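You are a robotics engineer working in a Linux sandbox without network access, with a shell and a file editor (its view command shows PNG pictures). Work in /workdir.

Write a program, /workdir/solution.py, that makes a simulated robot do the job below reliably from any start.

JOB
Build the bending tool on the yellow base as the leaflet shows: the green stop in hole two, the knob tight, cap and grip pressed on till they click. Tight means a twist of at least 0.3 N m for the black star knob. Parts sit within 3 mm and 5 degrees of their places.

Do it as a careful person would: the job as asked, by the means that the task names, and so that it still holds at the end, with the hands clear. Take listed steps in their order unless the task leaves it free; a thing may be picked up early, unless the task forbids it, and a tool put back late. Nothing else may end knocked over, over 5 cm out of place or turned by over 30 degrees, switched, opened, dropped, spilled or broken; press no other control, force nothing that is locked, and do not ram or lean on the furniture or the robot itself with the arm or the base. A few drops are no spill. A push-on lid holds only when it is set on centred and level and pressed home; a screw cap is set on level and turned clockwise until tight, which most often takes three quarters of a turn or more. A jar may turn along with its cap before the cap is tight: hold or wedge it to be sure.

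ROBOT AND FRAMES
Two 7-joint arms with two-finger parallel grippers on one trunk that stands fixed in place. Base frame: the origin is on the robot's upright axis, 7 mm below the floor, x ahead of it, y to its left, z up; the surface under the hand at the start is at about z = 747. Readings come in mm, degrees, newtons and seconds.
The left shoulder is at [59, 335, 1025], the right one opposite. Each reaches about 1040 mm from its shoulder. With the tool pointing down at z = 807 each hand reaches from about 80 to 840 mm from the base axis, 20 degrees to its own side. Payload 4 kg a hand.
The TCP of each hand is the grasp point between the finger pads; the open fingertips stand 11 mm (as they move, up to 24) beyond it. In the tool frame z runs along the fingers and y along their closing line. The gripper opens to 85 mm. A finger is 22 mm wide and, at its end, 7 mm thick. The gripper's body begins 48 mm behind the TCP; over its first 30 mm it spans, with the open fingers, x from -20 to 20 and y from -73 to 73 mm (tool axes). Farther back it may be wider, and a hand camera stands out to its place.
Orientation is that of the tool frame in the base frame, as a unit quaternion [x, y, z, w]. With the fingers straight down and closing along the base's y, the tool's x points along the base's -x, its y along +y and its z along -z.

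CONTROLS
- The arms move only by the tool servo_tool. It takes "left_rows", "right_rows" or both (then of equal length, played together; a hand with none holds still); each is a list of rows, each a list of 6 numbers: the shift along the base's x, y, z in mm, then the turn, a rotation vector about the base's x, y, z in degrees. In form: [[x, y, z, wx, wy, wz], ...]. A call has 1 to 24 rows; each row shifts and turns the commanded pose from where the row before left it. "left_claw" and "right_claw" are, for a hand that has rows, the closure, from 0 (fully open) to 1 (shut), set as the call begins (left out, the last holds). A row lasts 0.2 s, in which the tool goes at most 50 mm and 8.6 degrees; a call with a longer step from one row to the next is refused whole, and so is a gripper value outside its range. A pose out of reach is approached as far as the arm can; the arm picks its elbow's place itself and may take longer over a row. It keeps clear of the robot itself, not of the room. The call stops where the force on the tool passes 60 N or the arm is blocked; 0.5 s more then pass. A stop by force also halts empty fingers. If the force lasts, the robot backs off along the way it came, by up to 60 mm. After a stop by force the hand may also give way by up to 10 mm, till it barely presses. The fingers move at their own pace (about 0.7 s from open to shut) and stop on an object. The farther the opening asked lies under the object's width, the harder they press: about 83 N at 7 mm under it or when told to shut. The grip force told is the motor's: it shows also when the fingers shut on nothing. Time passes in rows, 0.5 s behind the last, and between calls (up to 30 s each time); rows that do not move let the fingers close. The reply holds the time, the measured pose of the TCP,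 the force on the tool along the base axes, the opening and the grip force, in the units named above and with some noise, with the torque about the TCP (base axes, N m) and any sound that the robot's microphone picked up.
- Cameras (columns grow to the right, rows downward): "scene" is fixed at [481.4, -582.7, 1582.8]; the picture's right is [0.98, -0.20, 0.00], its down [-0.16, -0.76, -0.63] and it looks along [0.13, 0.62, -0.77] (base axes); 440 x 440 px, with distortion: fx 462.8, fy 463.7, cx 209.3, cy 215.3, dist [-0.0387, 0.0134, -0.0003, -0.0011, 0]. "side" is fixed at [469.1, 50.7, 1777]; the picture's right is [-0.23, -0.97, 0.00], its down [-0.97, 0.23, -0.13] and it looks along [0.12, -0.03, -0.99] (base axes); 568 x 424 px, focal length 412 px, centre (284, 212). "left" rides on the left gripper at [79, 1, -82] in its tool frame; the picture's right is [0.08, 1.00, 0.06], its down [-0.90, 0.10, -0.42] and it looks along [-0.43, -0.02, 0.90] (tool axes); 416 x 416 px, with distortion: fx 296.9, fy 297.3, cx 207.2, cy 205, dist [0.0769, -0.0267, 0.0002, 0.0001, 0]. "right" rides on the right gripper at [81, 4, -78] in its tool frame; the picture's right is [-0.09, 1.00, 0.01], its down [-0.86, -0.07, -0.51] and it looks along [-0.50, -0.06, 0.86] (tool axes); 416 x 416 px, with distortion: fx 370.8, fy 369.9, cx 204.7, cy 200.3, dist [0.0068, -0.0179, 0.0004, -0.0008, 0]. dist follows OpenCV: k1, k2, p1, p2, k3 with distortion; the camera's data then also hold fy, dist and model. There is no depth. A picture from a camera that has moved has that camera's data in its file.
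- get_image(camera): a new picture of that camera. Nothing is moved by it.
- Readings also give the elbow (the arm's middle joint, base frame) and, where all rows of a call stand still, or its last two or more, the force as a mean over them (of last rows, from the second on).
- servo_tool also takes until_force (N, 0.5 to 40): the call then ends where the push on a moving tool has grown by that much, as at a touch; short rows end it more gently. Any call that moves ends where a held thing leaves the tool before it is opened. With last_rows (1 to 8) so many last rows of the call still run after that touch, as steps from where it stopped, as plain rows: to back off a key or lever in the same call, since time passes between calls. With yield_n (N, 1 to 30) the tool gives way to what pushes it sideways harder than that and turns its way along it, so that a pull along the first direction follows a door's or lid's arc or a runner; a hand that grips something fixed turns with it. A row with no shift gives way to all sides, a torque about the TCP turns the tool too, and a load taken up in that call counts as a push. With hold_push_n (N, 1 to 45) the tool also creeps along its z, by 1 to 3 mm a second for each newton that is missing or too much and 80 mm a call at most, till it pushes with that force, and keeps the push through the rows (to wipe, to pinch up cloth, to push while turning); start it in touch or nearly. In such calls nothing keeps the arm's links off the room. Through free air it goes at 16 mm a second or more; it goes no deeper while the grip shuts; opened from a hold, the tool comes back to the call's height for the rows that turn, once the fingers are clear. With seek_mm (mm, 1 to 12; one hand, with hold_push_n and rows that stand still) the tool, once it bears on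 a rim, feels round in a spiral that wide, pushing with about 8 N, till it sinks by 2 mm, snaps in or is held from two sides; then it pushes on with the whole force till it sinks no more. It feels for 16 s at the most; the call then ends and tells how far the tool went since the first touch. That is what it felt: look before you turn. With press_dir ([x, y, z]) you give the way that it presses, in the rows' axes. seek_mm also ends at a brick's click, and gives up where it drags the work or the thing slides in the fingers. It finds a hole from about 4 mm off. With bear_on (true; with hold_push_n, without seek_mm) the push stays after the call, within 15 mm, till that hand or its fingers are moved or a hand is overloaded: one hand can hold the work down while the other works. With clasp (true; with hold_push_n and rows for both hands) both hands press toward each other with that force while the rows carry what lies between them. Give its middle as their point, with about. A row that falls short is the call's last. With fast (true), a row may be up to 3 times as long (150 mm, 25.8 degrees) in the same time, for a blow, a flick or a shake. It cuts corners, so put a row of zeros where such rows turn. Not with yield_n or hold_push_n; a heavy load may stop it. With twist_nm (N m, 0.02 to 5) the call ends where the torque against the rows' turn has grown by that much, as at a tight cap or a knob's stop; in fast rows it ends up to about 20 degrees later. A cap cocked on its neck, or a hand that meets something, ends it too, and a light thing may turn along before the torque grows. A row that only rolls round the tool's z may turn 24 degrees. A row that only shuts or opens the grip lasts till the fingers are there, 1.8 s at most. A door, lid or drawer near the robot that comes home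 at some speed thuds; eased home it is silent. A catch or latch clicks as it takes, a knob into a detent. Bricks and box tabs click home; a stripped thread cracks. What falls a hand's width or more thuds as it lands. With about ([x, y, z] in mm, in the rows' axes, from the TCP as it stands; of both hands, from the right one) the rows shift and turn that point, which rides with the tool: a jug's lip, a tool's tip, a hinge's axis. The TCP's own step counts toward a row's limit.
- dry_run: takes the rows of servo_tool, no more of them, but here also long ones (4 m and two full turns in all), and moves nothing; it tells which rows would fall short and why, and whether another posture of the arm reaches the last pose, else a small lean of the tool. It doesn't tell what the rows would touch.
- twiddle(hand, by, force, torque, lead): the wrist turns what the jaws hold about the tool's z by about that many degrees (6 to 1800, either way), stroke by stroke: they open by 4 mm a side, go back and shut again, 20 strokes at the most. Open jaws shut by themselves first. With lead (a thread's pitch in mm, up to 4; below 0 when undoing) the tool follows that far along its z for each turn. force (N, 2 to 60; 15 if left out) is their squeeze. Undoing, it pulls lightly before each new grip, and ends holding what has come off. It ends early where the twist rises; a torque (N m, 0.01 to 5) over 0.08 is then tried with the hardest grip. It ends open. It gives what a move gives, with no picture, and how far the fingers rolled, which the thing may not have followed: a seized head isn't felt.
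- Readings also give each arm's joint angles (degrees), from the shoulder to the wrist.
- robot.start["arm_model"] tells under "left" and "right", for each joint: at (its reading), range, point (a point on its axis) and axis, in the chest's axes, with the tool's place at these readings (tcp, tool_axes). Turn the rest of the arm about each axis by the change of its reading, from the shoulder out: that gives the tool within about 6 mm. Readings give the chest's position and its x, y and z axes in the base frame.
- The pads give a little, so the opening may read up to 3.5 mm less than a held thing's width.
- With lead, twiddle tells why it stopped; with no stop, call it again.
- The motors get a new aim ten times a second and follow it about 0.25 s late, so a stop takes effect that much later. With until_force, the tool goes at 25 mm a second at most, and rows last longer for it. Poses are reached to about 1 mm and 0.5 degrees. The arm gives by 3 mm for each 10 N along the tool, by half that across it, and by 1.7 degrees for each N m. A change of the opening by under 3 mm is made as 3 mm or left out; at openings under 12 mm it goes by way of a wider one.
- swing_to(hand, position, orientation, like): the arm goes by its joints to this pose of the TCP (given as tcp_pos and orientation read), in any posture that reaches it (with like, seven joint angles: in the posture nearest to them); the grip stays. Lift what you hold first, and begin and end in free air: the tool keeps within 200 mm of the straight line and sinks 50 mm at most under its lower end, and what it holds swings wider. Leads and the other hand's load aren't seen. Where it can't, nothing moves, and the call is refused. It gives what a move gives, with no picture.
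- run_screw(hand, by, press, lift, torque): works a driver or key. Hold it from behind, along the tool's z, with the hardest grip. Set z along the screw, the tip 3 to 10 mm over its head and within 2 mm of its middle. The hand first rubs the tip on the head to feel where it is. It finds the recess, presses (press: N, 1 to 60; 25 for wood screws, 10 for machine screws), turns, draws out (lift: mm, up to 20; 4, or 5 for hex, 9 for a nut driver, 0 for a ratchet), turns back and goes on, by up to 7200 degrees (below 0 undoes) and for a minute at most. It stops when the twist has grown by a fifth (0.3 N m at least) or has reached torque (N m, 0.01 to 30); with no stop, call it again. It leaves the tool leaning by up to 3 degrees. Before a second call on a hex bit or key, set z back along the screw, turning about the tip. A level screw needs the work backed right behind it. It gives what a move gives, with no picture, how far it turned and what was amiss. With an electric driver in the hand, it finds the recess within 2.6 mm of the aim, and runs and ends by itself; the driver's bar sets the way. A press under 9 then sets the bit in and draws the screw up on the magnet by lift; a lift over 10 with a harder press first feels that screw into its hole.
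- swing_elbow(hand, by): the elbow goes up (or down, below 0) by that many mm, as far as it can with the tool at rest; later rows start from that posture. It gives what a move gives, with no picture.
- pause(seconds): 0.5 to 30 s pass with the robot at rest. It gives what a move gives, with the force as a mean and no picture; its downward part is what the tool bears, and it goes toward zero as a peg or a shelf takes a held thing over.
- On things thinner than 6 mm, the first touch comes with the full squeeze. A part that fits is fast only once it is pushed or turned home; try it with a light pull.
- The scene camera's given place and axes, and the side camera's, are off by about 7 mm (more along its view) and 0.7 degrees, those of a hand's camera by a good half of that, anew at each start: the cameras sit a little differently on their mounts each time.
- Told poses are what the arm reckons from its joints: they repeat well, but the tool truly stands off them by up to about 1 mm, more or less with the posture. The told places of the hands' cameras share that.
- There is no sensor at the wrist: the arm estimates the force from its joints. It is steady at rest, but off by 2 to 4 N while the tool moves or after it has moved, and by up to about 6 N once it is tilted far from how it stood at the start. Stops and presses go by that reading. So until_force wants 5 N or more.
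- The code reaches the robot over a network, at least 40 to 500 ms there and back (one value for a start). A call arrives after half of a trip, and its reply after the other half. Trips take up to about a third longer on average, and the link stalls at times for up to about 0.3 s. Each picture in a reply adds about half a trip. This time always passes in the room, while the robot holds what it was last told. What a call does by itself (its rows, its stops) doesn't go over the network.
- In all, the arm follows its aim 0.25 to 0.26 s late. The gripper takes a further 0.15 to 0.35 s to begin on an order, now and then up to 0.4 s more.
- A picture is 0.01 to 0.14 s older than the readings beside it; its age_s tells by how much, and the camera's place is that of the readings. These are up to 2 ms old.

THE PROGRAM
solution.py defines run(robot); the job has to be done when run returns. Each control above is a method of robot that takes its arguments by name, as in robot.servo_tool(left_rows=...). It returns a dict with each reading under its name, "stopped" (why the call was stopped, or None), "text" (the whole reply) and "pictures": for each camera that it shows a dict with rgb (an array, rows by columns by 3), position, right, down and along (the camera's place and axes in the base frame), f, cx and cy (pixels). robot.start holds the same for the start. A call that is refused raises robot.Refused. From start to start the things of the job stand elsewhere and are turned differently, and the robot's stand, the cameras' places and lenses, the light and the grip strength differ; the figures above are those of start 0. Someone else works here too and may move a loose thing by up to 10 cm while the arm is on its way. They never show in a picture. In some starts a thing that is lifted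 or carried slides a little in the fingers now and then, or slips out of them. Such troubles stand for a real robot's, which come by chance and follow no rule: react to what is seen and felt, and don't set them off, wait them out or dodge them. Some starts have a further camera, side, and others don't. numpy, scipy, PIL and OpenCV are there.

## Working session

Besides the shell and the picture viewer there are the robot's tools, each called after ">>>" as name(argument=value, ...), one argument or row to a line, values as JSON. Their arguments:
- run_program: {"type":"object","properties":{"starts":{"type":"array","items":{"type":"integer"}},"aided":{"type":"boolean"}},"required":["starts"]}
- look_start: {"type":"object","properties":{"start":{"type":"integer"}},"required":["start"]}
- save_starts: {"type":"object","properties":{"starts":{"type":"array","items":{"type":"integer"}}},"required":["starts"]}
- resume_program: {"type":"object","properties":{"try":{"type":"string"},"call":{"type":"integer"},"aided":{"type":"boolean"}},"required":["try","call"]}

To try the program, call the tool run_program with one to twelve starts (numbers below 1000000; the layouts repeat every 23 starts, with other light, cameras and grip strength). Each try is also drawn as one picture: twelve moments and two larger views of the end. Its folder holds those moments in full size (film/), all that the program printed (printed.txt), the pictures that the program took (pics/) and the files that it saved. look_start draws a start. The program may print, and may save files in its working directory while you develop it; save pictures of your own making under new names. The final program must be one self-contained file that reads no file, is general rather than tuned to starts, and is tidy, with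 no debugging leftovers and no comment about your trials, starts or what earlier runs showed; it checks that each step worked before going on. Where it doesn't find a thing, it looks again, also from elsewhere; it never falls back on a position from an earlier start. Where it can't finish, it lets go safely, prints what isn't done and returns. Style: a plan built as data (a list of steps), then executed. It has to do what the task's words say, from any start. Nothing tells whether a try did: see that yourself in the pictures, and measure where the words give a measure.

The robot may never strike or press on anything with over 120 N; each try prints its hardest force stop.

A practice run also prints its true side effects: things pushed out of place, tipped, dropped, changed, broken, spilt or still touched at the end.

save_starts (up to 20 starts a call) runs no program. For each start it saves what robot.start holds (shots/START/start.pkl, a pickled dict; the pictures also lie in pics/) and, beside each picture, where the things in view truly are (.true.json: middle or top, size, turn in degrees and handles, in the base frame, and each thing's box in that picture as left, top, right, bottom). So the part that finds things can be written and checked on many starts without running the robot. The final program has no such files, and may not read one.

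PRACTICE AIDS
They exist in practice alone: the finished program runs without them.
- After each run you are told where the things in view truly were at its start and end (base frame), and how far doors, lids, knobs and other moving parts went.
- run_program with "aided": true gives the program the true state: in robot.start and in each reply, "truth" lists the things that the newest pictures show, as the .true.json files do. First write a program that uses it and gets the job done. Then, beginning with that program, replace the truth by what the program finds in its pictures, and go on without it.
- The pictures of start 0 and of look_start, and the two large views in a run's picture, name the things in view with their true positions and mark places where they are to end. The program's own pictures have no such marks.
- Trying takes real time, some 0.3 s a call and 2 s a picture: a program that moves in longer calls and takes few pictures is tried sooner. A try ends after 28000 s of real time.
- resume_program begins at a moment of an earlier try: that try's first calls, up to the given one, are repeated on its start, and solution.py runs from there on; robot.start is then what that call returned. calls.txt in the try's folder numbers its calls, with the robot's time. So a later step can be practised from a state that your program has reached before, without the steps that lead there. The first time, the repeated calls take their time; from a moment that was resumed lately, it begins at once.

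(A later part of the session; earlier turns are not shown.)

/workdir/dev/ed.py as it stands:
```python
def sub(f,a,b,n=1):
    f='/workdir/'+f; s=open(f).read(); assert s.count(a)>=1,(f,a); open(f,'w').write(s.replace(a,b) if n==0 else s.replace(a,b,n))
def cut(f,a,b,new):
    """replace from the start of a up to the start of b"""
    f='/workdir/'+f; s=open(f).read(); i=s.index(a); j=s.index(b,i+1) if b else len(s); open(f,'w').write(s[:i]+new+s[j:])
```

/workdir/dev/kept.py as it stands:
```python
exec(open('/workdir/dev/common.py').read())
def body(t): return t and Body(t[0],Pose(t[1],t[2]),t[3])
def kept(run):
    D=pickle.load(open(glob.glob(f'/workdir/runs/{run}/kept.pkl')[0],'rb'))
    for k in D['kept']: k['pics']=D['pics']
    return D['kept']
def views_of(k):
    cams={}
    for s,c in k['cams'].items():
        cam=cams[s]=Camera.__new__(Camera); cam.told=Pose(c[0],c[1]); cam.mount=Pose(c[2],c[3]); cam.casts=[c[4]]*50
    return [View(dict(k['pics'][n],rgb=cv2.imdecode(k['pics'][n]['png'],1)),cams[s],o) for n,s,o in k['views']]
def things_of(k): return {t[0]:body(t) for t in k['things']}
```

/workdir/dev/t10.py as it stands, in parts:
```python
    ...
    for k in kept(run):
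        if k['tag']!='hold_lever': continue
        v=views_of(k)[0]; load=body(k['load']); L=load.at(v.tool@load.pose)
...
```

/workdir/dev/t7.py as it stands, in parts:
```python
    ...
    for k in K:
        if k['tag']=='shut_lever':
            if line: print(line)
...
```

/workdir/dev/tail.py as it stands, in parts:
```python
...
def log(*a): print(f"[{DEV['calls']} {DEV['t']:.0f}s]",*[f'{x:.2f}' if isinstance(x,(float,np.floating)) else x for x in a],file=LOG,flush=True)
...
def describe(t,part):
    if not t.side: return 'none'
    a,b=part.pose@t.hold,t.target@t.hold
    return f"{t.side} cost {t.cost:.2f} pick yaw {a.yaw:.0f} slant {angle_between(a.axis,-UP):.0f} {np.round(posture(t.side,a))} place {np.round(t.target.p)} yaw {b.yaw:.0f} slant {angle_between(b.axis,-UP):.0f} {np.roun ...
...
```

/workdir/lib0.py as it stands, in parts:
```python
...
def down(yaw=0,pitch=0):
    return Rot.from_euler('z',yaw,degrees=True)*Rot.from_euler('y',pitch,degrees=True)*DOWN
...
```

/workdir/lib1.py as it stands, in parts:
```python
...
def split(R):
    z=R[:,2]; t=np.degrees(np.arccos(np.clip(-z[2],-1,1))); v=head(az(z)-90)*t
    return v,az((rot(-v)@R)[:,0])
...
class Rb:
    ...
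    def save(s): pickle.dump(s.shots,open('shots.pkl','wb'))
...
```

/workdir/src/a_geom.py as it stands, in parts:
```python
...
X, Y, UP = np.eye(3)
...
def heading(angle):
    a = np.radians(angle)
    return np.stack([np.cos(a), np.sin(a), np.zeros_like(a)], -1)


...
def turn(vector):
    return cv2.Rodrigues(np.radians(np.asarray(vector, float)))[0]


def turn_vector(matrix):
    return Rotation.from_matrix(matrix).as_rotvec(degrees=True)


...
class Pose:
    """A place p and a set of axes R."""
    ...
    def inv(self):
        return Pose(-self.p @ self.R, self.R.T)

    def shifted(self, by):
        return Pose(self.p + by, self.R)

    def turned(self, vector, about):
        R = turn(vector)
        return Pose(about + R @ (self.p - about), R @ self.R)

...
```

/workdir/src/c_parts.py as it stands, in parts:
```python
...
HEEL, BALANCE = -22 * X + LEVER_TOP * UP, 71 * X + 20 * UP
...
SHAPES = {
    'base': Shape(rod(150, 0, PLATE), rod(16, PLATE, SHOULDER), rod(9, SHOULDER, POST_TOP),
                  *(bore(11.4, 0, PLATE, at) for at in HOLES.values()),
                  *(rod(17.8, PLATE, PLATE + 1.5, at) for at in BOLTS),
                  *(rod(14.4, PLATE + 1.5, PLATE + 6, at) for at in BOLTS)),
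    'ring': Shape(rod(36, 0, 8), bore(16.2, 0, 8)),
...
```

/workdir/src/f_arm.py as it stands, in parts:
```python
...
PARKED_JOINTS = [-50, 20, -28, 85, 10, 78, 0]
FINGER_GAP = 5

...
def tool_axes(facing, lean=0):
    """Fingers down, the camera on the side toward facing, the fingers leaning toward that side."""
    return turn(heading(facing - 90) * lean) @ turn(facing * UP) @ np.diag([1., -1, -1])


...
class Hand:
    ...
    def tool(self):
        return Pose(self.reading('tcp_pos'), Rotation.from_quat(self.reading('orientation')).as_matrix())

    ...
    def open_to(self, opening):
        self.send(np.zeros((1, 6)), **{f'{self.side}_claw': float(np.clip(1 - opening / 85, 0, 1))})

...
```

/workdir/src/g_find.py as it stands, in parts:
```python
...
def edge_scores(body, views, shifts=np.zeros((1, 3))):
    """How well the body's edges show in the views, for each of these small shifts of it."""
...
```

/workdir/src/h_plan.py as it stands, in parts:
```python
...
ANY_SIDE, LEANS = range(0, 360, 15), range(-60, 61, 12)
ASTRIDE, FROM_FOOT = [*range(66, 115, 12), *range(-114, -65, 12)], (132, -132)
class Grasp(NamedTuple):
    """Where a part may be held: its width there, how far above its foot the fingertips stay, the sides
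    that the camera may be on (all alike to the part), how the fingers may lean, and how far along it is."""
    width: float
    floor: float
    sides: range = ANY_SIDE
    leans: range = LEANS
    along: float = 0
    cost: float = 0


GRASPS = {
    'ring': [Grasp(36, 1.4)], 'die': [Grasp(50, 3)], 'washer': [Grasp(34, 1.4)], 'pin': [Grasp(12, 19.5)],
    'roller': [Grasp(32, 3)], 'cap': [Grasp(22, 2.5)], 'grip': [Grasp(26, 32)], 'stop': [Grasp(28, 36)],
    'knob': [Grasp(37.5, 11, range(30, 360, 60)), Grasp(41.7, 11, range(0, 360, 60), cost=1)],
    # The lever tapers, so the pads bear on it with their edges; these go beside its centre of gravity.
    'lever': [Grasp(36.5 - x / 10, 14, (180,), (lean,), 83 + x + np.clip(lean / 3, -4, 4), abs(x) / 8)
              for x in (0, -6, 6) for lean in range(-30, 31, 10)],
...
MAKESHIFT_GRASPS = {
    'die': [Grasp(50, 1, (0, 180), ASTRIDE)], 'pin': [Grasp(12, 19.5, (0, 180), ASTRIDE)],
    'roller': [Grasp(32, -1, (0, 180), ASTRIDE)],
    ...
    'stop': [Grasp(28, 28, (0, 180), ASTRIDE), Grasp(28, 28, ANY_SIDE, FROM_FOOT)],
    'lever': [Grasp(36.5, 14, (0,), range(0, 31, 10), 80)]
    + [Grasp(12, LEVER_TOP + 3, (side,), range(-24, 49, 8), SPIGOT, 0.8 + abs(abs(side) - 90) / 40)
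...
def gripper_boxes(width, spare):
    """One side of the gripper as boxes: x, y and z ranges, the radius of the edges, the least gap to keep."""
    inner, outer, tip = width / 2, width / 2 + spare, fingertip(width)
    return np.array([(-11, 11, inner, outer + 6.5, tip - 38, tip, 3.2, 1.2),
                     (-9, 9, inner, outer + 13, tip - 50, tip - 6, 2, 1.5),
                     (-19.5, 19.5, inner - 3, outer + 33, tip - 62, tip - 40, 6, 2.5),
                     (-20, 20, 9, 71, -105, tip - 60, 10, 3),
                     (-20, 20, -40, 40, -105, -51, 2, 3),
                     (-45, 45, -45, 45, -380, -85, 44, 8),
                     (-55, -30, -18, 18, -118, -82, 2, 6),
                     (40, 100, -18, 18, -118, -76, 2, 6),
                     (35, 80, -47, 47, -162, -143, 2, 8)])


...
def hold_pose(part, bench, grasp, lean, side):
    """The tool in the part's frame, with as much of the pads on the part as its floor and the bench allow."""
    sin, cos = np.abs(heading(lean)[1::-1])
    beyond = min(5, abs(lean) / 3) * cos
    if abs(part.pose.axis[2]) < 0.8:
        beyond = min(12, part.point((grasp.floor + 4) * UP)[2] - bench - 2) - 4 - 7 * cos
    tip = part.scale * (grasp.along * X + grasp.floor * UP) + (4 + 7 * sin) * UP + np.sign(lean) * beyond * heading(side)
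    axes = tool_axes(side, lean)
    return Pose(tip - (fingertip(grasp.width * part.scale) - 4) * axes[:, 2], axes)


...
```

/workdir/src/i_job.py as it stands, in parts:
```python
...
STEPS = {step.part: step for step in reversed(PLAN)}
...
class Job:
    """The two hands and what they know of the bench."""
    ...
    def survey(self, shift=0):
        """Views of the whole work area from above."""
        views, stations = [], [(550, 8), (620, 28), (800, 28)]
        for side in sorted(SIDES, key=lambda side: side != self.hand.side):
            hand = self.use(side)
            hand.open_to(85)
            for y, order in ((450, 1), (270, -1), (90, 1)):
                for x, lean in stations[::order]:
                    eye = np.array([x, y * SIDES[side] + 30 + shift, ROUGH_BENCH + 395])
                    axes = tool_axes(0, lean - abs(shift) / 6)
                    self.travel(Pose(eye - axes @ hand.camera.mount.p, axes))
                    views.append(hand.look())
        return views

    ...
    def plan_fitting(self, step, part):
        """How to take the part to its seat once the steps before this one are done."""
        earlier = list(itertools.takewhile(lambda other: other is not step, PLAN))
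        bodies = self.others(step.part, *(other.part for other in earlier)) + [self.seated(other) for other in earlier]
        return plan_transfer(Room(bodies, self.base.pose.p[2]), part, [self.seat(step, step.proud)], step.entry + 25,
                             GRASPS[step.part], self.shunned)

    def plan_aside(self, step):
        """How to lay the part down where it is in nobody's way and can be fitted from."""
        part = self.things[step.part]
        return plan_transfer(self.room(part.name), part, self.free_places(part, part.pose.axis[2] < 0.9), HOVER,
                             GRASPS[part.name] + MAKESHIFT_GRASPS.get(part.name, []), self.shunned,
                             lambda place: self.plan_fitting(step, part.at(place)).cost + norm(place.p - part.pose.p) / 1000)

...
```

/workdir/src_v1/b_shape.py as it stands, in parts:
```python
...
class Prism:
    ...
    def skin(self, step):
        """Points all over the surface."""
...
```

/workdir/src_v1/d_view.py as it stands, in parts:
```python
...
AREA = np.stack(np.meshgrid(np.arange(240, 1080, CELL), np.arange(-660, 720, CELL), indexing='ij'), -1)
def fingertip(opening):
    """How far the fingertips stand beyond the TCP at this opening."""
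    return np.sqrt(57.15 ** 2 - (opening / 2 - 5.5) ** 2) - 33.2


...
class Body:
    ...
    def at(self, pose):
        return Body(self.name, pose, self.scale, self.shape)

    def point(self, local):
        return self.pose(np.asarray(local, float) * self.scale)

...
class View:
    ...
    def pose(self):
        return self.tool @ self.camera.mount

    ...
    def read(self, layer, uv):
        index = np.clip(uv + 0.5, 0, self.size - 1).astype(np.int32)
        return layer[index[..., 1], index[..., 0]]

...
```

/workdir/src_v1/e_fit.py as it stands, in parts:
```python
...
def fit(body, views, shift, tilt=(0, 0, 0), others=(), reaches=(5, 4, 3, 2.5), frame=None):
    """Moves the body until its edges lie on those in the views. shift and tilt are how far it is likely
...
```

```bash
cd /workdir && ./lg 034_start12 840 1100 'hover|sight|parked' | head -50; ./lg 034_start22 0 9999 | grep -E "aside|SETB|locate grip|== step" | head -30
```

```text
842 locate pin [726.23 9.46 739.48] [0.03 -0.16 0.46] 0.59 [0.5] err [0.2 0.5 0.6] tilt 0
842 fit pin right cost 0.70 pick yaw 4 slant 24 [636. 29. 40. 42. -52.] place [640. -127. 772.] yaw 79 slant 25 [564. 41. 13. 42. 79.]
847 track 45 [-0.36 -0.16 -0.] 0.00 0.48 err [-0.1 0.3 0.1] tilt 0
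850 track 15 [-0.31 0.12 -0.] 0.00 0.54 err [-0.4 0.4 0.1] tilt 0
854 shut -0.52 11.20 11.28 80.8 [-0.06 -0.45 -0.] 0.49 err [-0.5 -0. 0.1] tilt 1
858 hold -0.27 0.24 0.55 11.20 -0.80 err [-1.1 0.3 -0.2] tilt 1
863 hold -0.05 0.24 0.61 11.20 -0.60 err [-0.7 -0.1 -0.8] tilt 1
863 lever 0 0.35 [-0.03 0.02 0.] 0.68 True err [0.4 0.1 1.1] tilt 1
866 hold -0.13 0.24 0.66 11.20 1.60 err [-0.7 0.1 -0.5] tilt 1
866 lever 0 -0.07 [-0.01 -0.01 0.01] 0.69 True err [-0.1 -0. 1.1] tilt 1
869 hold -0.12 0.24 0.63 11.20 1.10 err [-0.7 0.2 -0.5] tilt 1
869 lever 0 -0.24 [0. -0. 0.01] 0.72 True err [-0.4 0.1 1.] tilt 1
872 poke 0 -0.89 [0.15 0.22 -0.89] [1.1 1.1 3.]
881 lever 0 -0.22 [0.06 0.07 -0.07] 0.76 True err [-0.2 0.5 0.5] tilt 1
881 inspect pin [-0.11 0.18 0.64] 2.96 0.90 0.69 err [0.3 0.2 1.1] tilt 1
881 == step 6 roller
888 lever 0 -0.16 [0.09 0.07 0.01] 0.57 True err [-0.1 0.4 0.6] tilt 1
895 locate roller [507.09 110.25 739.47] [-0.23 0.41 0.71] 0.55 [0.63] err [0.1 0.3 0.9] tilt 0
895 fit roller right cost 0.45 pick yaw 136 slant 12 [635. 30. 30. 64. 69.] place [639. -127. 788.] yaw -71 slant 13 [624. 36. 2. 61. -88.]
900 track 45 [0.55 -0.06 0.] 0.00 0.66 err [0.6 0.2 0.4] tilt 0
903 track 15 [0.1 -0.39 0.] -0.00 0.56 err [0.7 -0.2 0.4] tilt 0
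907 shut -0.02 30.10 30.09 81.0 [0.43 0.41 0.] 0.50 err [0.2 0.2 0.4] tilt 0
911 hold -0.17 -0.01 0.57 30.10 0.80 err [0.2 0.3 -0.2] tilt 0
913 !! stopped stopped in row 16 (right hand): the held thing left the tool [534.3, -56.1, 856.9] [2.0, 2.1, 0.7] [-0.42, 0.36, -0.05] [6.5, 47.2, -40.2, 83.5, 31.6, 57.4
913 !! heard thud
913 SETBACK the right hand was stopped (stopped in row 16 (right hand): the held thing left the tool) 
917 == step 6 roller
987 found roller [561.31 -26.53 754.73] 90.00 0.34 err [0. -0.2 0.7] tilt 90
994 lever 0 -0.21 [0.09 0.05 -0.03] 0.70 True err [-0.2 0.4 0.5] tilt 1
1001 locate roller [561.02 -26.48 754.2] [-0.29 0.05 -0.54] 0.58 [0.55] err [-0.3 -0.1 0.2] tilt 90
1001 SETBACK neither hand can take the roller to its seat 
1005 == step 6 roller
1012 lever 0 -0.23 [0.05 0.06 -0.07] 0.66 True err [-0.3 0.5 0.5] tilt 1
1019 locate roller [560.94 -26.36 754.02] [-0.08 0.12 -0.04] 0.58 [0.54] err [-0.3 -0. 0.] tilt 90
1019 SETBACK neither hand can take the roller to its seat 
1023 == step 6 roller
1030 lever 0 -0.28 [0. 0.04 -0.04] 0.67 True err [-0.4 0.5 0.5] tilt 1
1037 locate roller [560.99 -26.66 753.41] [0.05 -0.3 -0.65] 0.63 [0.58] err [-0.3 -0.3 -0.6] tilt 90
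1037 SETBACK neither hand can take the roller to its seat 
1041 == step 6 roller
1048 lever 0 -0.21 [0.07 0.08 -0.05] 0.67 True err [-0.2 0.5 0.5] tilt 1
1055 locate roller [561.17 -26.56 753.98] [0.18 0.1 -0.08] 0.62 [0.54] err [-0.1 -0.2 -0.] tilt 90
1055 SETBACK neither hand can take the roller to its seat 
1059 == step 6 roller
1066 lever 0 -0.19 [0.09 0.07 -0.05] 0.69 True err [-0.2 0.5 0.5] tilt 1
1073 locate roller [560.96 -26.31 754.5] [-0.2 0.25 0.44] 0.61 [0.54] err [-0.2 -0.1 0.5] tilt 90
1073 SETBACK neither hand can take the roller to its seat 
1077 UNWIND left [-73.8 35.2 -75.1 81.1 33.7 89. -29.1]
1079 cpu 84.20
90 == step 0 ring
136 == step 1 lever
157 locate grip [636.76 -124.02 758.29] [-0.94 -0.78 0.01] 0.79 [0.74] err [-1. -1.1 0.3] tilt 90
241 == step 2 die
262 SETBACK the left hand was stopped (stopped in row 5 (left hand): the held thing left the tool) 
266 == step 2 die
325 == step 3 washer
372 == step 4 knob
578 == step 5 pin
639 == step 6 roller
693 == step 7 cap
746 == step 8 grip
760 locate grip [637.75 -122.94 758.75] [0.99 1.08 0.99] 0.66 [0.59] err [0.1 -0.1 0.7] tilt 90
760 SETBACK neither hand can take the grip to its seat 
764 == step 8 grip
778 locate grip [637.84 -122.79 759.11] [0.09 0.15 1.35] 0.65 [0.61] err [0.2 0. 1.1] tilt 90
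778 SETBACK neither hand can take the grip to its seat 
782 == step 8 grip
796 locate grip [637.77 -122.81 758.75] [-0.07 -0.02 0.99] 0.66 [0.6] err [0.1 0. 0.8] tilt 90
796 SETBACK neither hand can take the grip to its seat 
800 == step 8 grip
814 locate grip [637.57 -122.91 758.77] [-0.2 -0.1 1.01] 0.67 [0.58] err [-0.1 -0.1 0.8] tilt 90
814 SETBACK neither hand can take the grip to its seat 
818 == step 8 grip
832 locate grip [637.74 -122.91 758.83] [0.17 -0. 1.06] 0.66 [0.59] err [0.1 -0.1 0.8] tilt 90
832 SETBACK neither hand can take the grip to its seat 
836 == step 8 grip
850 locate grip [637.8 -122.86 758.75] [0.05 0.05 0.99] 0.67 [0.6] err [0.1 -0. 0.8] tilt 90
850 SETBACK neither hand can take the grip to its seat 
```

```bash
cd /workdir && export OMP_NUM_THREADS=1; ls runs/034_start22 runs/034_start22/film; cat dev/see.py; cat dev/common.py; python dev/see.py 034_start22 'locate_grip' full 416 4 && python - <<'E'
from PIL import Image
im=Image.open('/workdir/pics/m.png'); print(im.size); im.crop((0,0,im.size[0],416)).save('/workdir/pics/m1.png')
E
```

```text
runs/034_start22:
calls.txt
film
film.png
kept.pkl
log.txt
pics
printed.txt
solution.py

runs/034_start22/film:
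00_0s.png
01_47s.png
02_83s.png
03_142s.png
04_255s.png
05_405s.png
06_569s.png
07_783s.png
08_980s.png
09_1205s.png
10_1410s.png
11_1724s.png
# see.py run regex [pad|full] [size] [cols]: overlays for the kept views whose tag matches
exec(open('/workdir/dev/kept.py').read())
import re
a=sys.argv+[None]*4; ims=[]
for run in a[1].split(','):
  for k in kept(run):
    if re.search(a[2],f"{k['tag']}@{k['call']}"):
        for v in views_of(k):
            b=body(k['body']); ims.append(label(draw([b] if b else list(things_of(k).values()),v,int(a[4] or 300),None if a[3]=='full' or not b else int(a[3] or 25)),f"{run[-2:]} {k['tag']}@{k['call']}"))
show(ims,int(a[5] or 6))
import glob,pickle,sys,time
for f in sorted(glob.glob('/workdir/src/*.py')): exec(compile(open(f).read(),f,'exec'))
np.set_printoptions(precision=2,suppress=True,linewidth=200)
NAMES={'bar stop':'stop','thrust ring':'ring','bending lever':'lever','forming die':'die','thick washer':'washer','roller pin':'pin','steel roller':'roller','black star knob':'knob','pin cap':'cap','lever grip':'grip'}
def tcp(st,h): return Pose(st[h+'_tcp_pos'],Rotation.from_quat(st[h+'_orientation']).as_matrix())
def draw(bodies,v,size=330,pad=8,gamma=.7):
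    if not isinstance(bodies,list): bodies=[bodies]
    uvs=[v.project(b.edges(v.pose.p)[0]) for b in bodies]
    if pad is None: c=v.size/2; k=size/v.size[0]
    else: uv=np.clip(np.vstack(uvs),0,416); c=(uv.max(0)+uv.min(0))/2; k=size/(np.ptp(uv,axis=0).max()+2*pad)
    M=np.array([[k,0,size/2-k*c[0]],[0,k,size/2-k*c[1]]]); im=cv2.warpAffine((255*(v.rgb/255.)**gamma).astype(np.uint8),M,(size,size),flags=cv2.INTER_CUBIC)
    for uv,col in zip(uvs,itertools.cycle([(255,0,255),(0,255,255),(0,255,0)])):
        for q,ok in zip((uv-c)*k+size/2,v.read(v.clear,uv)): cv2.circle(im,tuple(int(x) for x in np.clip(np.rint(q),-9999,9999)),0 if pad is None else 1,col if ok else (90,90,255),-1)
    return im
def show(ims,cols,f='/workdir/pics/m.png'):
    ims=ims+[ims[0]*0]*(-len(ims)%cols)
    cv2.imwrite(f,np.vstack([np.hstack(ims[i:i+cols]) for i in range(0,len(ims),cols)])[...,::-1])
def label(im,t):
    im=np.ascontiguousarray(im); cv2.putText(im,t,(3,14),0,.45,(0,0,0),3); cv2.putText(im,t,(3,14),0,.45,(255,255,255),1); return im
def corr(c):
    d=c.mount@c.told.inv(); return np.r_[d.p,turn_vector(d.R)]
(1664, 1664)
```

View /workdir/pics/m1.png

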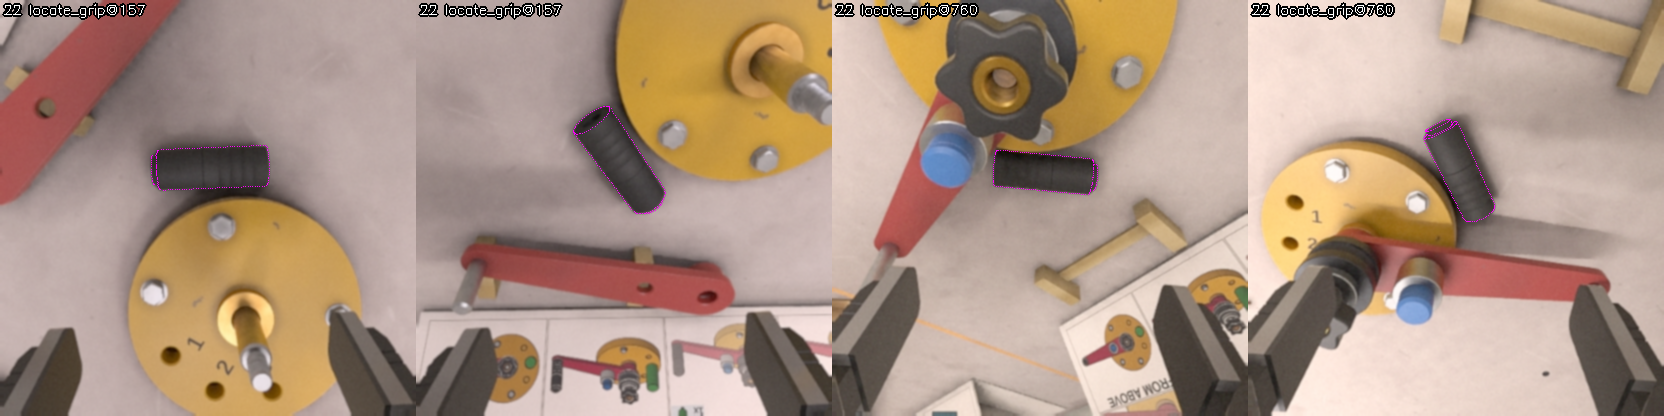

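```bash
cd /workdir && for d in runs/02[0-9]_* runs/03*_*; do [ -f $d/log.txt ] || continue; r=$(basename $d); ./lg $r 0 9999 | awk -v r=$r '/== step/{s=$5} /!! stopped.*held thing left/{printf "%s %s call %s %s %s %s\n", r, s, $1, $15,$16,$17} / found /{print "      ", $0}' | cut -c1-110; done; ls runs | wc -l; ls -d runs/03* | tr '\n' ' '
```

```text
023_start1  call 109 tool  
023_start2  call 172 tool  
023_start2  call 379 tool  
024_start1 pin call 1060 tool  
       1078 found pin [667.7 225.58 749.88] 103.50 0.38 err [0.9 0.2 -0.6] tilt 104
025_start0 grip call 737 tool  
025_start1 die call 216 tool  
       234 found die [604.57 385.2 735.34] 0.00 0.73 err [0.6 0.2 -0.8] tilt 0
025_start1 knob call 346 tool  
       365 found knob [490.1 -104.51 734.91] 0.00 0.68 err [0.1 -0.5 -1.2] tilt 0
025_start1 grip call 717 tool  
       735 found grip [575.98 -119.12 749.3] 90.00 0.78 err [0.2 -0.7 0.3] tilt 90
025_start11 grip call 735 tool  
025_start11 grip call 738 tool  
025_start12 lever call 213 tool  
       232 found lever [737.5 -177.65 743.58] 16.75 0.68 err [-0.1 0.7 -0.] tilt 17
       216 found lever [817.83 -41.29 742.89] 1.81 0.71 err [0.7 0.2 -0.2] tilt 1
       367 SETBACK the lever was not found 
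       599 SETBACK the lever was not found 
       162 found grip [555.71 -12.91 751.62] 90.00 0.73 err [0. 0. -0.4] tilt 90
       493 SETBACK the lever was not found 
       632 SETBACK the lever was not found 
       240 found lever [355.67 -20.16 740.51] 4.79 0.73 err [0.1 -0.5 -0.6] tilt 5
       217 found lever [816.31 -23.62 742.82] 1.48 0.72 err [0.4 0.8 -0.3] tilt 1
032_start14 lever call 157 tool [537.3, -242.2,
       175 found grip [412.56 -298.9 745.31] 90.00 0.66 err [0.2 -0.2 0.3] tilt 90
       321 found die [409.98 -52.1 731.61] 0.00 0.72 err [-0. -0.1 0.1] tilt 0
       164 found die [584.94 -166.87 738.53] 0.00 0.68 err [-0.1 0.1 -1.] tilt 0
032_start7 knob call 1488 tool [638.2, -60.5,
032_start7 knob call 3478 tool [690.5, -89.7,
032_start7 pin call 4375 tool [531.0, -82.0,
       4393 found pin [530.8 -81.41 743.52] 0.00 0.46 err [-0.2 0.6 -0.] tilt 0
032_start7 roller call 4476 tool [472.4, -173.6,
       4494 found roller [496.06 -162.47 742.79] 0.00 0.55 err [0.1 0.5 -0.8] tilt 0
033_start17 lever call 215 tool [651.1, 18.5,
       354 SETBACK the lever was not found 
       479 SETBACK the lever was not found 
       604 SETBACK the lever was not found 
       729 SETBACK the lever was not found 
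       854 SETBACK the lever was not found 
       307 found die [769.54 -10.83 745.69] 0.00 0.70 err [-0.5 0.2 -0.7] tilt 0
       344 SETBACK the lever was not found 
       469 SETBACK the lever was not found 
       594 SETBACK the lever was not found 
       720 SETBACK the lever was not found 
       845 SETBACK the lever was not found 
       813 found grip [819.39 106.53 756.76] 90.00 0.66 err [0.4 0.2 -0.2] tilt 90
       255 found die [666.34 452.46 735.5] 0.00 0.72 err [0.3 -0.5 -0.6] tilt 0
       584 found roller [531.35 45.25 744.21] 0.00 0.56 err [0.4 -0.8 -0.4] tilt 0
034_start12 lever call 241 tool [578.8, -259.3,
       258 found lever [729.23 -311.22 742.96] 14.31 0.71 err [0.7 -0.3 -0.6] tilt 14
034_start12 die call 472 tool [538.7, -127.5,
       491 found die [542.87 -124.46 738.62] 0.00 0.71 err [-0.1 0.5 -0.1] tilt 0
034_start12 roller call 913 tool [534.3, -56.1,
       987 found roller [561.31 -26.53 754.73] 90.00 0.34 err [0. -0.2 0.7] tilt 90
034_start17 ring call 115 tool [723.7, 301.2,
       133 found ring [730.74 330.03 740.69] 0.00 0.73 err [-0.2 0. 0.4] tilt 0
034_start17 stop call 800 tool [559.8, 144.4,
       818 found stop [549.21 166.38 750.99] 90.00 0.63 err [-0. 0.3 -0.] tilt 90
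034_start22 die call 262 tool [734.1, 114.1,
       280 found die [731.48 109.14 744.19] 0.00 0.66 err [-0.5 -0.9 -1.] tilt 0
034_start7 ring call 113 tool [707.8, 27.5,
       131 found ring [718.1 56.74 743.2] 0.00 0.70 err [0.1 -0.3 -0.6] tilt 0
87
runs/030_start4 runs/031_start7 runs/032_start14 runs/032_start4 runs/032_start5 runs/032_start6 runs/032_start7 runs/032_start8 runs/033_start15 runs/033_start16 runs/033_start17 runs/033_start18 runs/033_start19 runs/033_start20 runs/033_start21 runs/033_start22 runs/033_start7 runs/034_start1 runs/034_start10 runs/034_start12 runs/034_start17 runs/034_start22 runs/034_start7 
```

```bash
cd /workdir && W=150 ./lg 034_start12 140 460 'hover|sight|parked|track|dip|poke' | head -70
```

```text
142 locate die [538.64 -127.64 738.46] [-0.16 -0.1 -0.57] 0.70 [0.75] err [-0.4 0.4 -0.3] tilt 0
149 locate knob [612.58 -223.21 738.76] [-0.34 0.17 0.13] 0.82 [0.8] err [-0.4 -0.2 0.] tilt 0
149 aside knob inf right cost 0.23 pick yaw -21 slant 0 [568. 39. 20. 51. -47.] place [493. -201. 739.] yaw 30 slant 0 [457. 49. 25. 37. -10.]
162 shut -0.51 35.50 35.26 80.2 [-0.38 -0.09 -0.] 0.61 err [-0.7 -0.4 0.3] tilt 0
166 hold 0.06 0.00 0.64 35.50 -3.40 err [-0.2 0.2 -0.1] tilt 0
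179 locate knob [493. -200.78 738.89] [0.53 0.1 0.11] 0.78 [0.71] err [-0. 0.2 0.2] tilt 0
186 locate pin [726.18 9.31 739.61] [-0.17 -0.14 -0.05] 0.63 [0.53] err [0.2 0.3 0.7] tilt 0
193 locate cap [564.36 -230.66 738.51] [0.12 -0.17 -0.17] 0.77 [0.81] err [0.4 0.3 0.1] tilt 0
204 locate lever [731.34 -173.8 743.35] [-0.37 0.23 -0.19] 0.72 [0.8] err [0.5 0.4 0.] tilt 16
204 fit lever right cost 0.95 pick yaw 76 slant 15 [569. 37. 29. 35. 46.] place [649. -79. 765.] yaw 79 slant 0 [609. 37. 17. 59. 50.]
216 shut 0.06 34.40 34.32 80.5 [0.42 0.28 0.] 0.33 err [0.7 1. 0.] tilt 16
220 hold 0.04 -1.36 0.64 34.40 -7.20 err [1.1 -0.3 -0.2] tilt 16
225 hold 4.58 -1.36 0.47 33.90 -5.80 err [-2.4 0.2 -2.4] tilt 0
225 SLID
228 hold 1.64 -1.36 0.26 33.90 -4.70 err [-2.4 -0.6 5.4] tilt 0
228 SLID
231 hold 0.41 -1.36 0.20 33.90 -4.60 err [-2.5 -0.5 7.7] tilt 0
237 SETBACK the lever would not go onto the post 
241 !! stopped stopped in row 10 (right hand): the held thing left the tool [578.8, -259.3, 896.5] [0.8, 2.5, -1.4] [-0.32, 0.1, -0.09] [13.6, 29.2, 1
241 !! heard thud
241 SETBACK the right hand was stopped (stopped in row 10 (right hand): the held thing left the tool) 
244 == step 1 lever
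258 found lever [729.23 -311.22 742.96] 14.31 0.71 err [0.7 -0.3 -0.6] tilt 14
265 locate die [538.68 -127.52 738.95] [0.04 0.12 -0.06] 0.70 [0.72] err [-0.3 0.5 0.2] tilt 0
272 locate knob [493.23 -200.62 738.96] [0.23 0.16 -0.09] 0.77 [0.72] err [0.2 0.4 0.2] tilt 0
279 locate pin [726.27 9.7 739.57] [0.08 0.39 0.55] 0.57 [0.45] err [0.3 0.7 0.7] tilt 0
286 locate cap [564.08 -230.86 738.5] [-0.27 -0.21 -0.52] 0.73 [0.79] err [0.1 0.1 0.1] tilt 0
297 locate lever [729.04 -311.39 743.26] [-0.2 -0.17 0.3] 0.70 [0.75] err [0.4 -0.2 0.] tilt 14
297 fit lever right cost 1.65 pick yaw 37 slant 20 [631. 30. 37. 69. 12.] place [649. -79. 765.] yaw 79 slant 20 [666. 27. 30. 82. 42.]
309 shut -0.34 33.90 34.32 80.0 [-0.08 -0.03 0.] 0.57 err [0.2 -0.3 0.] tilt 14
313 hold 3.52 -0.10 0.56 33.60 -3.60 err [-6. -0.4 -1.4] tilt 14
313 SLID
316 hold -0.75 -0.10 0.49 33.60 -4.80 err [-4.7 -0.8 2.5] tilt 1
319 hold -0.80 -0.10 0.54 33.60 -3.20 err [-5.4 -0.6 2.7] tilt 1
322 hold 3.29 -0.10 0.32 33.60 -3.10 err [-5. -0.8 2.2] tilt 1
322 SLID
343 SETBACK the lever would not go onto the post 
356 == step 1 lever
363 locate die [538.73 -127.16 739.59] [0.05 0.36 0.57] 0.69 [0.74] err [-0.3 0.8 0.9] tilt 0
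370 locate knob [493.05 -200.89 738.94] [-0.17 -0.27 -0.11] 0.81 [0.75] err [0. 0.1 0.2] tilt 0
377 locate pin [726.2 9.63 739.68] [-0.06 -0.08 0.67] 0.61 [0.48] err [0.2 0.6 0.8] tilt 0
384 locate cap [564.37 -230.69 738.41] [0.29 0.17 -0.61] 0.77 [0.81] err [0.4 0.3 -0.] tilt 0
395 locate lever [486.47 -53.35 740.2] [2.82 -6.82 2.69] 0.71 [0.8] err [0.2 0. -0.3] tilt 5
395 fit lever right cost 1.91 pick yaw -60 slant 5 [531. 42. 27. 48. -125.] place [649. -79. 765.] yaw 79 slant 0 [609. 37. 17. 59. 50.]
407 shut 0.43 34.40 34.32 81.2 [0.11 -0.09 0.] 0.52 err [0.1 0.1 -0.3] tilt 5
411 hold -0.06 -0.08 0.62 34.40 -5.00 err [-0.1 -0.2 0.2] tilt 5
416 hold -0.13 -0.08 0.55 34.40 -5.10 err [-0.4 -0.4 -0.6] tilt 0
419 hold -0.15 -0.08 0.55 34.40 -5.40 err [0.3 -0.2 -0.1] tilt 0
422 hold -0.20 -0.08 0.54 34.40 -3.90 err [-0.2 0.6 -0.7] tilt 0
448 inspect lever [0.12 0.5 0.22] 0.20 1.25 0.72 err [0.3 0.6 0.] tilt 1
448 == step 2 die
455 locate die [539.04 -127.4 739.08] [0.31 -0.24 0.07] 0.75 [0.74] err [0. 0.6 0.4] tilt 0
455 fit die right cost 0.16 pick yaw -9 slant 0 [525. 42. 22. 44. -50.] place [649. -79. 786.] yaw -26 slant 0 [650. 32. 16. 67. -58.]
```

```bash
cd /workdir && export OMP_NUM_THREADS=1; cat > dev/t_lev.py <<'E'
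exec(open('/workdir/dev/kept.py').read())
def fit_held_lever(held, view):
    pivot = Pose(held.point(BALANCE), held.pose.R)
    shifts = np.array([pivot.R @ [x, 0, z] for x in range(-10, 5) for z in range(-6, 2)])
    guesses = [held.at(held.pose.turned(angle * pivot.R[:, 1], pivot.p)) for angle in range(-6, 10)]
    scores = np.array([edge_scores(guess, [view], shifts) for guess in guesses])
    which, shift = np.unravel_index(scores.argmax(), scores.shape)
    return fit(held.at(guesses[which].pose.shifted(shifts[shift])), [view], (2, 0.2, 2), (0, 3, 0.3), frame=pivot)
for run in sys.argv[1:]:
    base=None
    for k in kept(run):
        if k['tag']=='shut_lever':
            v=views_of(k)[0]; base=body(k['body']); base=base.at(v.tool.inv()@base.pose)
        if k['tag'] in('shut_lever','hold_lever'):
            v=views_of(k)[0]; held=base.at(v.tool@base.pose); s,share=fit_held_lever(held,v); R=held.pose.R; t=k['truth']['lever']
            print(run[-7:],k['tag'][:4],k['call'],'moved',(s.middle-held.middle)@R,'hub',(s.pose.p-held.pose.p)@R,'pitch %.1f'%turn_vector(R.T@s.pose.R)[1],'share %.2f'%share,'true',(t['centre']-held.middle)@R,'err',(s.middle-t['centre'])@R)
E
python dev/t_lev.py 034_start12 034_start7 034_start1 | sed -E 's/ +/ /g'
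```

```text
start12 shut 216 moved [0.05 0.2 2.32] hub [ 0.17 -0.03 1.99] pitch -0.2 share 0.73 true [ 1.14 -0.35 0.17] err [-1.1 0.55 2.15]
start12 hold 220 moved [0.25 0.22 1.92] hub [ 0.12 -0.05 2.28] pitch 0.3 share 0.77 true [ 1.12 0.35 -0.24] err [-0.87 -0.12 2.16]
start12 hold 225 moved [-3.61 0.25 -0.14] hub [-3.82 -0.5 0.44] pitch 0.4 share 0.82 true [-2.35 -0.17 -2.4 ] err [-1.27 0.43 2.26]
start12 hold 228 moved [-3.5 0.25 -0.18] hub [-3.7 -0.5 0.37] pitch 0.4 share 0.81 true [-2.47 0.65 -1.88] err [-1.03 -0.4 1.69]
start12 hold 231 moved [-3.58 0.25 -0.17] hub [-3.77 -0.5 0.35] pitch 0.4 share 0.81 true [-2.57 0.52 -2.19] err [-1.01 -0.27 2.02]
start12 shut 309 moved [-0.57 0.01 0.85] hub [-0.68 0.02 1.16] pitch 0.2 share 0.69 true [-0.05 -0.33 0.07] err [-0.51 0.34 0.78]
start12 hold 313 moved [-6.24 0.01 -2.21] hub [-6.17 -0.06 -2.41] pitch -0.1 share 0.68 true [-5.16 0.38 -3.32] err [-1.08 -0.37 1.11]
start12 hold 316 moved [-6.23 0.02 -2.16] hub [-6.11 -0.06 -2.48] pitch -0.2 share 0.74 true [-4.92 -0.22 -3.61] err [-1.31 0.24 1.45]
start12 hold 319 moved [-6.23 0.03 -2.17] hub [-6.11 -0.06 -2.51] pitch -0.2 share 0.75 true [-5.64 -0.41 -3.61] err [-0.59 0.44 1.43]
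start12 hold 322 moved [-6.24 0.03 -2.18] hub [-6.1 -0.06 -2.54] pitch -0.3 share 0.74 true [-5.07 -0.21 -4. ] err [-1.17 0.24 1.82]
start12 shut 407 moved [-1.01 -0.07 2.01] hub [-0.78 -0.01 1.39] pitch -0.5 share 0.70 true [-0.08 0.14 0.27] err [-0.94 -0.21 1.74]
start12 hold 411 moved [-0.05 -0.1 1.65] hub [ 0.02 -0.14 1.44] pitch -0.2 share 0.79 true [-0.1 0.17 0.23] err [ 0.05 -0.26 1.42]
start12 hold 416 moved [-0.82 -0.11 1.9 ] hub [-0.87 -0.19 2.03] pitch 0.1 share 0.76 true [-0.36 0.42 -0.6 ] err [-0.46 -0.54 2.5 ]
start12 hold 419 moved [-0.84 -0.12 1.9 ] hub [-0.88 -0.18 2.02] pitch 0.1 share 0.77 true [ 0.32 0.24 -0.08] err [-1.15 -0.36 1.98]
start12 hold 422 moved [-0.82 -0.12 1.89] hub [-0.87 -0.18 2.01] pitch 0.1 share 0.77 true [-0.21 -0.56 -0.74] err [-0.61 0.44 2.63]
_start7 shut 251 moved [-0.58 0.1 -0.54] hub [-1.24 0.54 1.27] pitch 1.2 share 0.74 true [-0.05 0.33 0.26] err [-0.54 -0.23 -0.8 ]
_start7 hold 255 moved [-1.52 0.46 1.37] hub [-2.03 0.93 2.76] pitch 0.9 share 0.54 true [ 0.31 1.09 -2.08] err [-1.84 -0.63 3.45]
_start7 shut 287 moved [-0.37 -0. 0.98] hub [-0.52 -0.09 1.38] pitch 0.3 share 0.74 true [ 0.03 -1.18 -0.61] err [-0.41 1.18 1.59]
_start7 hold 291 moved [ 0.13 -0.05 0.65] hub [-0.23 -0.05 1.63] pitch 0.6 share 0.81 true [ 0.15 0.06 -0.45] err [-0.02 -0.12 1.1 ]
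_start7 hold 296 moved [-0.24 -0.04 0.74] hub [-0.59 -0.06 1.67] pitch 0.6 share 0.83 true [-0.23 0.03 -0.94] err [-0.01 -0.08 1.67]
_start7 hold 299 moved [-0.29 -0.04 0.76] hub [-0.63 -0.06 1.67] pitch 0.6 share 0.82 true [-0.88 -0.85 -0.14] err [0.59 0.8 0.9 ]
_start7 hold 302 moved [-0.28 -0.04 0.78] hub [-0.61 -0.07 1.69] pitch 0.6 share 0.82 true [ 0.11 -0.74 -0.43] err [-0.39 0.7 1.21]
_start1 shut 181 moved [0.05 0. 1.3 ] hub [-0.02 0. 1.5 ] pitch 0.1 share 0.73 true [ 0.3 -0.53 -0.18] err [-0.25 0.53 1.48]
_start1 hold 185 moved [0.14 0.01 1.61] hub [0.1 0.03 1.71] pitch 0.1 share 0.76 true [ 0.09 -0.39 0.52] err [0.05 0.4 1.08]
_start1 hold 190 moved [-0.46 -0.02 1.75] hub [-0.6 0.07 2.13] pitch 0.3 share 0.77 true [-0.47 -0.82 0.17] err [0.01 0.81 1.58]
_start1 hold 193 moved [-0.55 -0.02 1.76] hub [-0.71 0.05 2.17] pitch 0.3 share 0.79 true [-0.68 -0.17 -0.14] err [0.13 0.15 1.9 ]
_start1 hold 196 moved [-0.62 -0.02 1.82] hub [-0.74 0.05 2.14] pitch 0.2 share 0.79 true [-0.15 -0.39 -0.16] err [-0.47 0.37 1.97]
```

```bash
cd /workdir && cat > dev/drops.py <<'E'
import glob,re,sys,numpy as np
def nums(s): return np.array([float(x) for x in re.findall(r'-?\d+\.?\d*',s)])
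for f in sorted(sum((glob.glob(f'/workdir/runs/{p}*/log.txt') for p in sys.argv[1:]),[])):
    base=None; n=0; ev=[]
    for l in open(f):
        m=re.match(r'\[(\d+) (\d+)s\] +(.*)',l)
        if not m: continue
        c,t,s=int(m[1]),int(m[2]),m[3]
        if s.startswith('base'): base=nums(s)[:3]
        if s.startswith('locate'): name=s.split()[1]; p=nums(s)[:3]
        if s.startswith('shut') and 'err' in s: t0=t; n+=1
        if 'held thing left' in s and s.startswith('!!') and '[' in s and base is not None:
            q=nums(s[s.index('['):])[:3]
            ev.append(f'DROP {name} t+{t-t0} up {q[2]-base[2]:.0f} from pick {np.hypot(*(q-p)[:2]):.0f} to base {np.hypot(*(q-base)[:2]):.0f}')
        if s.startswith('SLID'): ev.append(f'slid {name} t+{t-t0}')
    print(f.split('/')[3],n,'picks',*ev,sep=' | ')
E
python dev/drops.py 032 033 034; grep -h "held thing" runs/025*/log.txt runs/024*/log.txt | cut -c1-120 | grep '!!'
```

```text
032_start14 | 13 | picks | DROP grip t+9 up 130 from pick 154 to base 220
032_start4 | 12 | picks
032_start5 | 12 | picks | slid lever t+6
032_start6 | 15 | picks
032_start7 | 15 | picks | DROP knob t+1404 up 112 from pick 215 to base 30 | DROP knob t+3915 up 123 from pick 165 to base 30 | DROP pin t+3 up 74 from pick 1 to base 135 | DROP roller t+7 up 94 from pick 45 to base 218
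032_start8 | 13 | picks
033_start15 | 11 | picks
033_start16 | 13 | picks | slid stop t+11
033_start17 | 3 | picks | DROP lever t+23 up 80 from pick 185 to base 82
033_start18 | 14 | picks
033_start19 | 14 | picks
033_start20 | 10 | picks
033_start21 | 12 | picks
033_start22 | 2 | picks
033_start7 | 15 | picks | slid grip t+15
034_start1 | 10 | picks
034_start10 | 11 | picks
034_start12 | 12 | picks | slid lever t+13 | slid lever t+16 | DROP lever t+35 up 157 from pick 175 to base 194 | slid lever t+5 | slid lever t+17 | DROP die t+8 up 140 from pick 0 to base 121 | DROP roller t+12 up 118 from pick 169 to base 117
034_start17 | 14 | picks | DROP ring t+6 up 92 from pick 57 to base 218 | DROP stop t+7 up 102 from pick 109 to base 93
034_start22 | 9 | picks | DROP die t+4 up 70 from pick 2 to base 194 | slid die t+14
034_start7 | 14 | picks | DROP ring t+7 up 117 from pick 134 to base 108
[737 1227s] !! stopped stopped in row 1 (right hand): the held thing left the tool; the commanded pose is now the measur
[216 424s] !! stopped stopped in row 4 (left hand): the held thing left the tool; the commanded pose is now the measured
[346 653s] !! stopped stopped in row 6 (left hand): the held thing left the tool; the commanded pose is now the measured
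[717 1409s] !! stopped stopped in row 8 (right hand): the held thing left the tool; the commanded pose is now the measur
[735 1233s] !! stopped stopped in row 1 (left hand): the held thing left the tool; the commanded pose is now the measure
[738 1235s] !! stopped stopped in row 2 (left hand): the held thing left the tool; the commanded pose is now the measure
[213 394s] !! stopped stopped in row 7 (right hand): the held thing left the tool; the commanded pose is now the measure
[1060 1765s] !! stopped stopped in row 13 (left hand): the held thing left the tool; the commanded pose is now the measu
```

```bash
cd /workdir && export OMP_NUM_THREADS=1; cp -r src src_034
python - <<'E'
exec(open('/workdir/dev/ed.py').read())
# ---- endwise grasps
sub('src/h_plan.py','''    that the camera may be on (all alike to the part), how the fingers may lean, and how far along it is."""''',
'''    that the camera may be on (all alike to the part), how the fingers may lean, and how far along it is.
    An endwise grasp has the pads on the ends of a part that lies on its side."""''')
sub('src/h_plan.py','''    cost: float = 0


GRASPS''','''    cost: float = 0
    endwise: bool = False


def by_the_ends(name):
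    return Grasp(SHAPES[name].skin[:, 2].max(), 0, ANY_SIDE, (0, 180), cost=0.5, endwise=True)


GRASPS''')
cut('src/h_plan.py',"    'die': [Grasp(50, 1, (0, 180), ASTRIDE)]","    'lever': [Grasp(36.5, 14, (0,)",
'''    'die': [Grasp(50, 1, ANY_SIDE, ASTRIDE), by_the_ends('die')],
    'pin': [Grasp(12, 19.5, ANY_SIDE, ASTRIDE), Grasp(12, -4, ANY_SIDE, ASTRIDE)],
    'roller': [Grasp(32, -1, ANY_SIDE, ASTRIDE), by_the_ends('roller')],
    'knob': [Grasp(41.7, 7, (0, 180), ASTRIDE), Grasp(37.5, 4, range(30, 360, 60), FROM_FOOT), by_the_ends('knob')],
    'cap': [Grasp(22, -4, ANY_SIDE, ASTRIDE), Grasp(22, -6.5, ANY_SIDE, FROM_FOOT), by_the_ends('cap')],
    'grip': [Grasp(26, 25, ANY_SIDE, ASTRIDE), Grasp(26, 20, ANY_SIDE, FROM_FOOT), by_the_ends('grip')],
    'stop': [Grasp(28, 28, ANY_SIDE, ASTRIDE), Grasp(28, 28, ANY_SIDE, FROM_FOOT), by_the_ends('stop')],
''')
sub('src/h_plan.py','''    sin, cos = np.abs(heading(lean)[1::-1])
''','''    if grasp.endwise:
        axes = tool_axes(side, 90) @ turn((90 + lean) * UP)
        return Pose(part.scale * part.shape.middle + (5.5 - fingertip(grasp.width * part.scale)) * axes[:, 2], axes)
    sin, cos = np.abs(heading(lean)[1::-1])
''')
sub('src/h_plan.py','inner, outer, tip = width / 2, width / 2 + spare, fingertip(width)','inner, outer, tip = width / 2, min(width / 2 + spare, WIDE_OPEN / 2), fingertip(width)')
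sub('src/f_arm.py','FINGER_GAP = 5','FINGER_GAP, WIDE_OPEN = 5, 85')
sub('src/f_arm.py','1 - opening / 85','1 - opening / WIDE_OPEN')
sub('src/i_job.py','open_to(85)','open_to(WIDE_OPEN)',0)
E
cat > dev/t5.py <<'E'
# t5.py RUN CALL: plans for the part of the first locate at/after that call
exec(open('/workdir/dev/kept.py').read()); exec(open('/workdir/dev/tail.py').read())
def job_at(run,call):
    K=kept(run); m=[k for k in K if k['tag']=='mark'][0]; k=[k for k in K if k['tag'].startswith('locate') and k['call']>=call][0]
    j=Job.__new__(Job); j.things=things_of(k); j.done=k['done']; j.shunned=[]; j.clutter=np.unpackbits(m['clutter'])[:AREA[...,0].size].reshape(AREA.shape[:2])>0
    return j,k['body'][0]
for run,call in zip(sys.argv[1::2],sys.argv[2::2]):
    j,n=job_at(run,int(call)); t0=time.time()
    print(run,n,'fit',describe(j.plan_fitting(STEPS[n],j.things[n]),j.things[n])); t=j.plan_aside(STEPS[n]); print(' aside',t.width,describe(t,j.things[n]),f'{time.time()-t0:.0f}s')
E
python dev/t5.py 034_start22 150 034_start22 755 034_start12 1000
```

```text
034_start22 roller fit right cost 0.28 pick yaw 95 slant 0 [502.  45.  23.  42.  67.] place [604. -84. 797.] yaw 86 slant 0 [609.  39.  17.  61.  50.]
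 aside 31.625732072887146 right cost 0.27 pick yaw -10 slant 0 [502.  45.  23.  42. -38.] place [ 550. -269.  745.] yaw 0 slant 0 [499.  45.  23.  42. -27.] 10s
034_start22 grip fit none
 aside 0 none 1s
034_start12 roller fit none
 aside 18.80394378667796 right cost 3.49 pick yaw 125 slant 0 [602.  35.  18.  56.  81.] place [427. 124. 754.] yaw 30 slant 0 [588.  37.  19.  54. -33.] 14s
```

```bash
cd /workdir && export OMP_NUM_THREADS=1; python dev/t5.py 034_start22 157
```

```text
034_start22 grip fit none
 aside 71.15789716399608 right cost 3.26 pick yaw -62 slant 0 [654.  28.  17.  64. -91.] place [459. -80. 758.] yaw 150 slant 15 [411.  50.  57.  36.  58.] 10s
```

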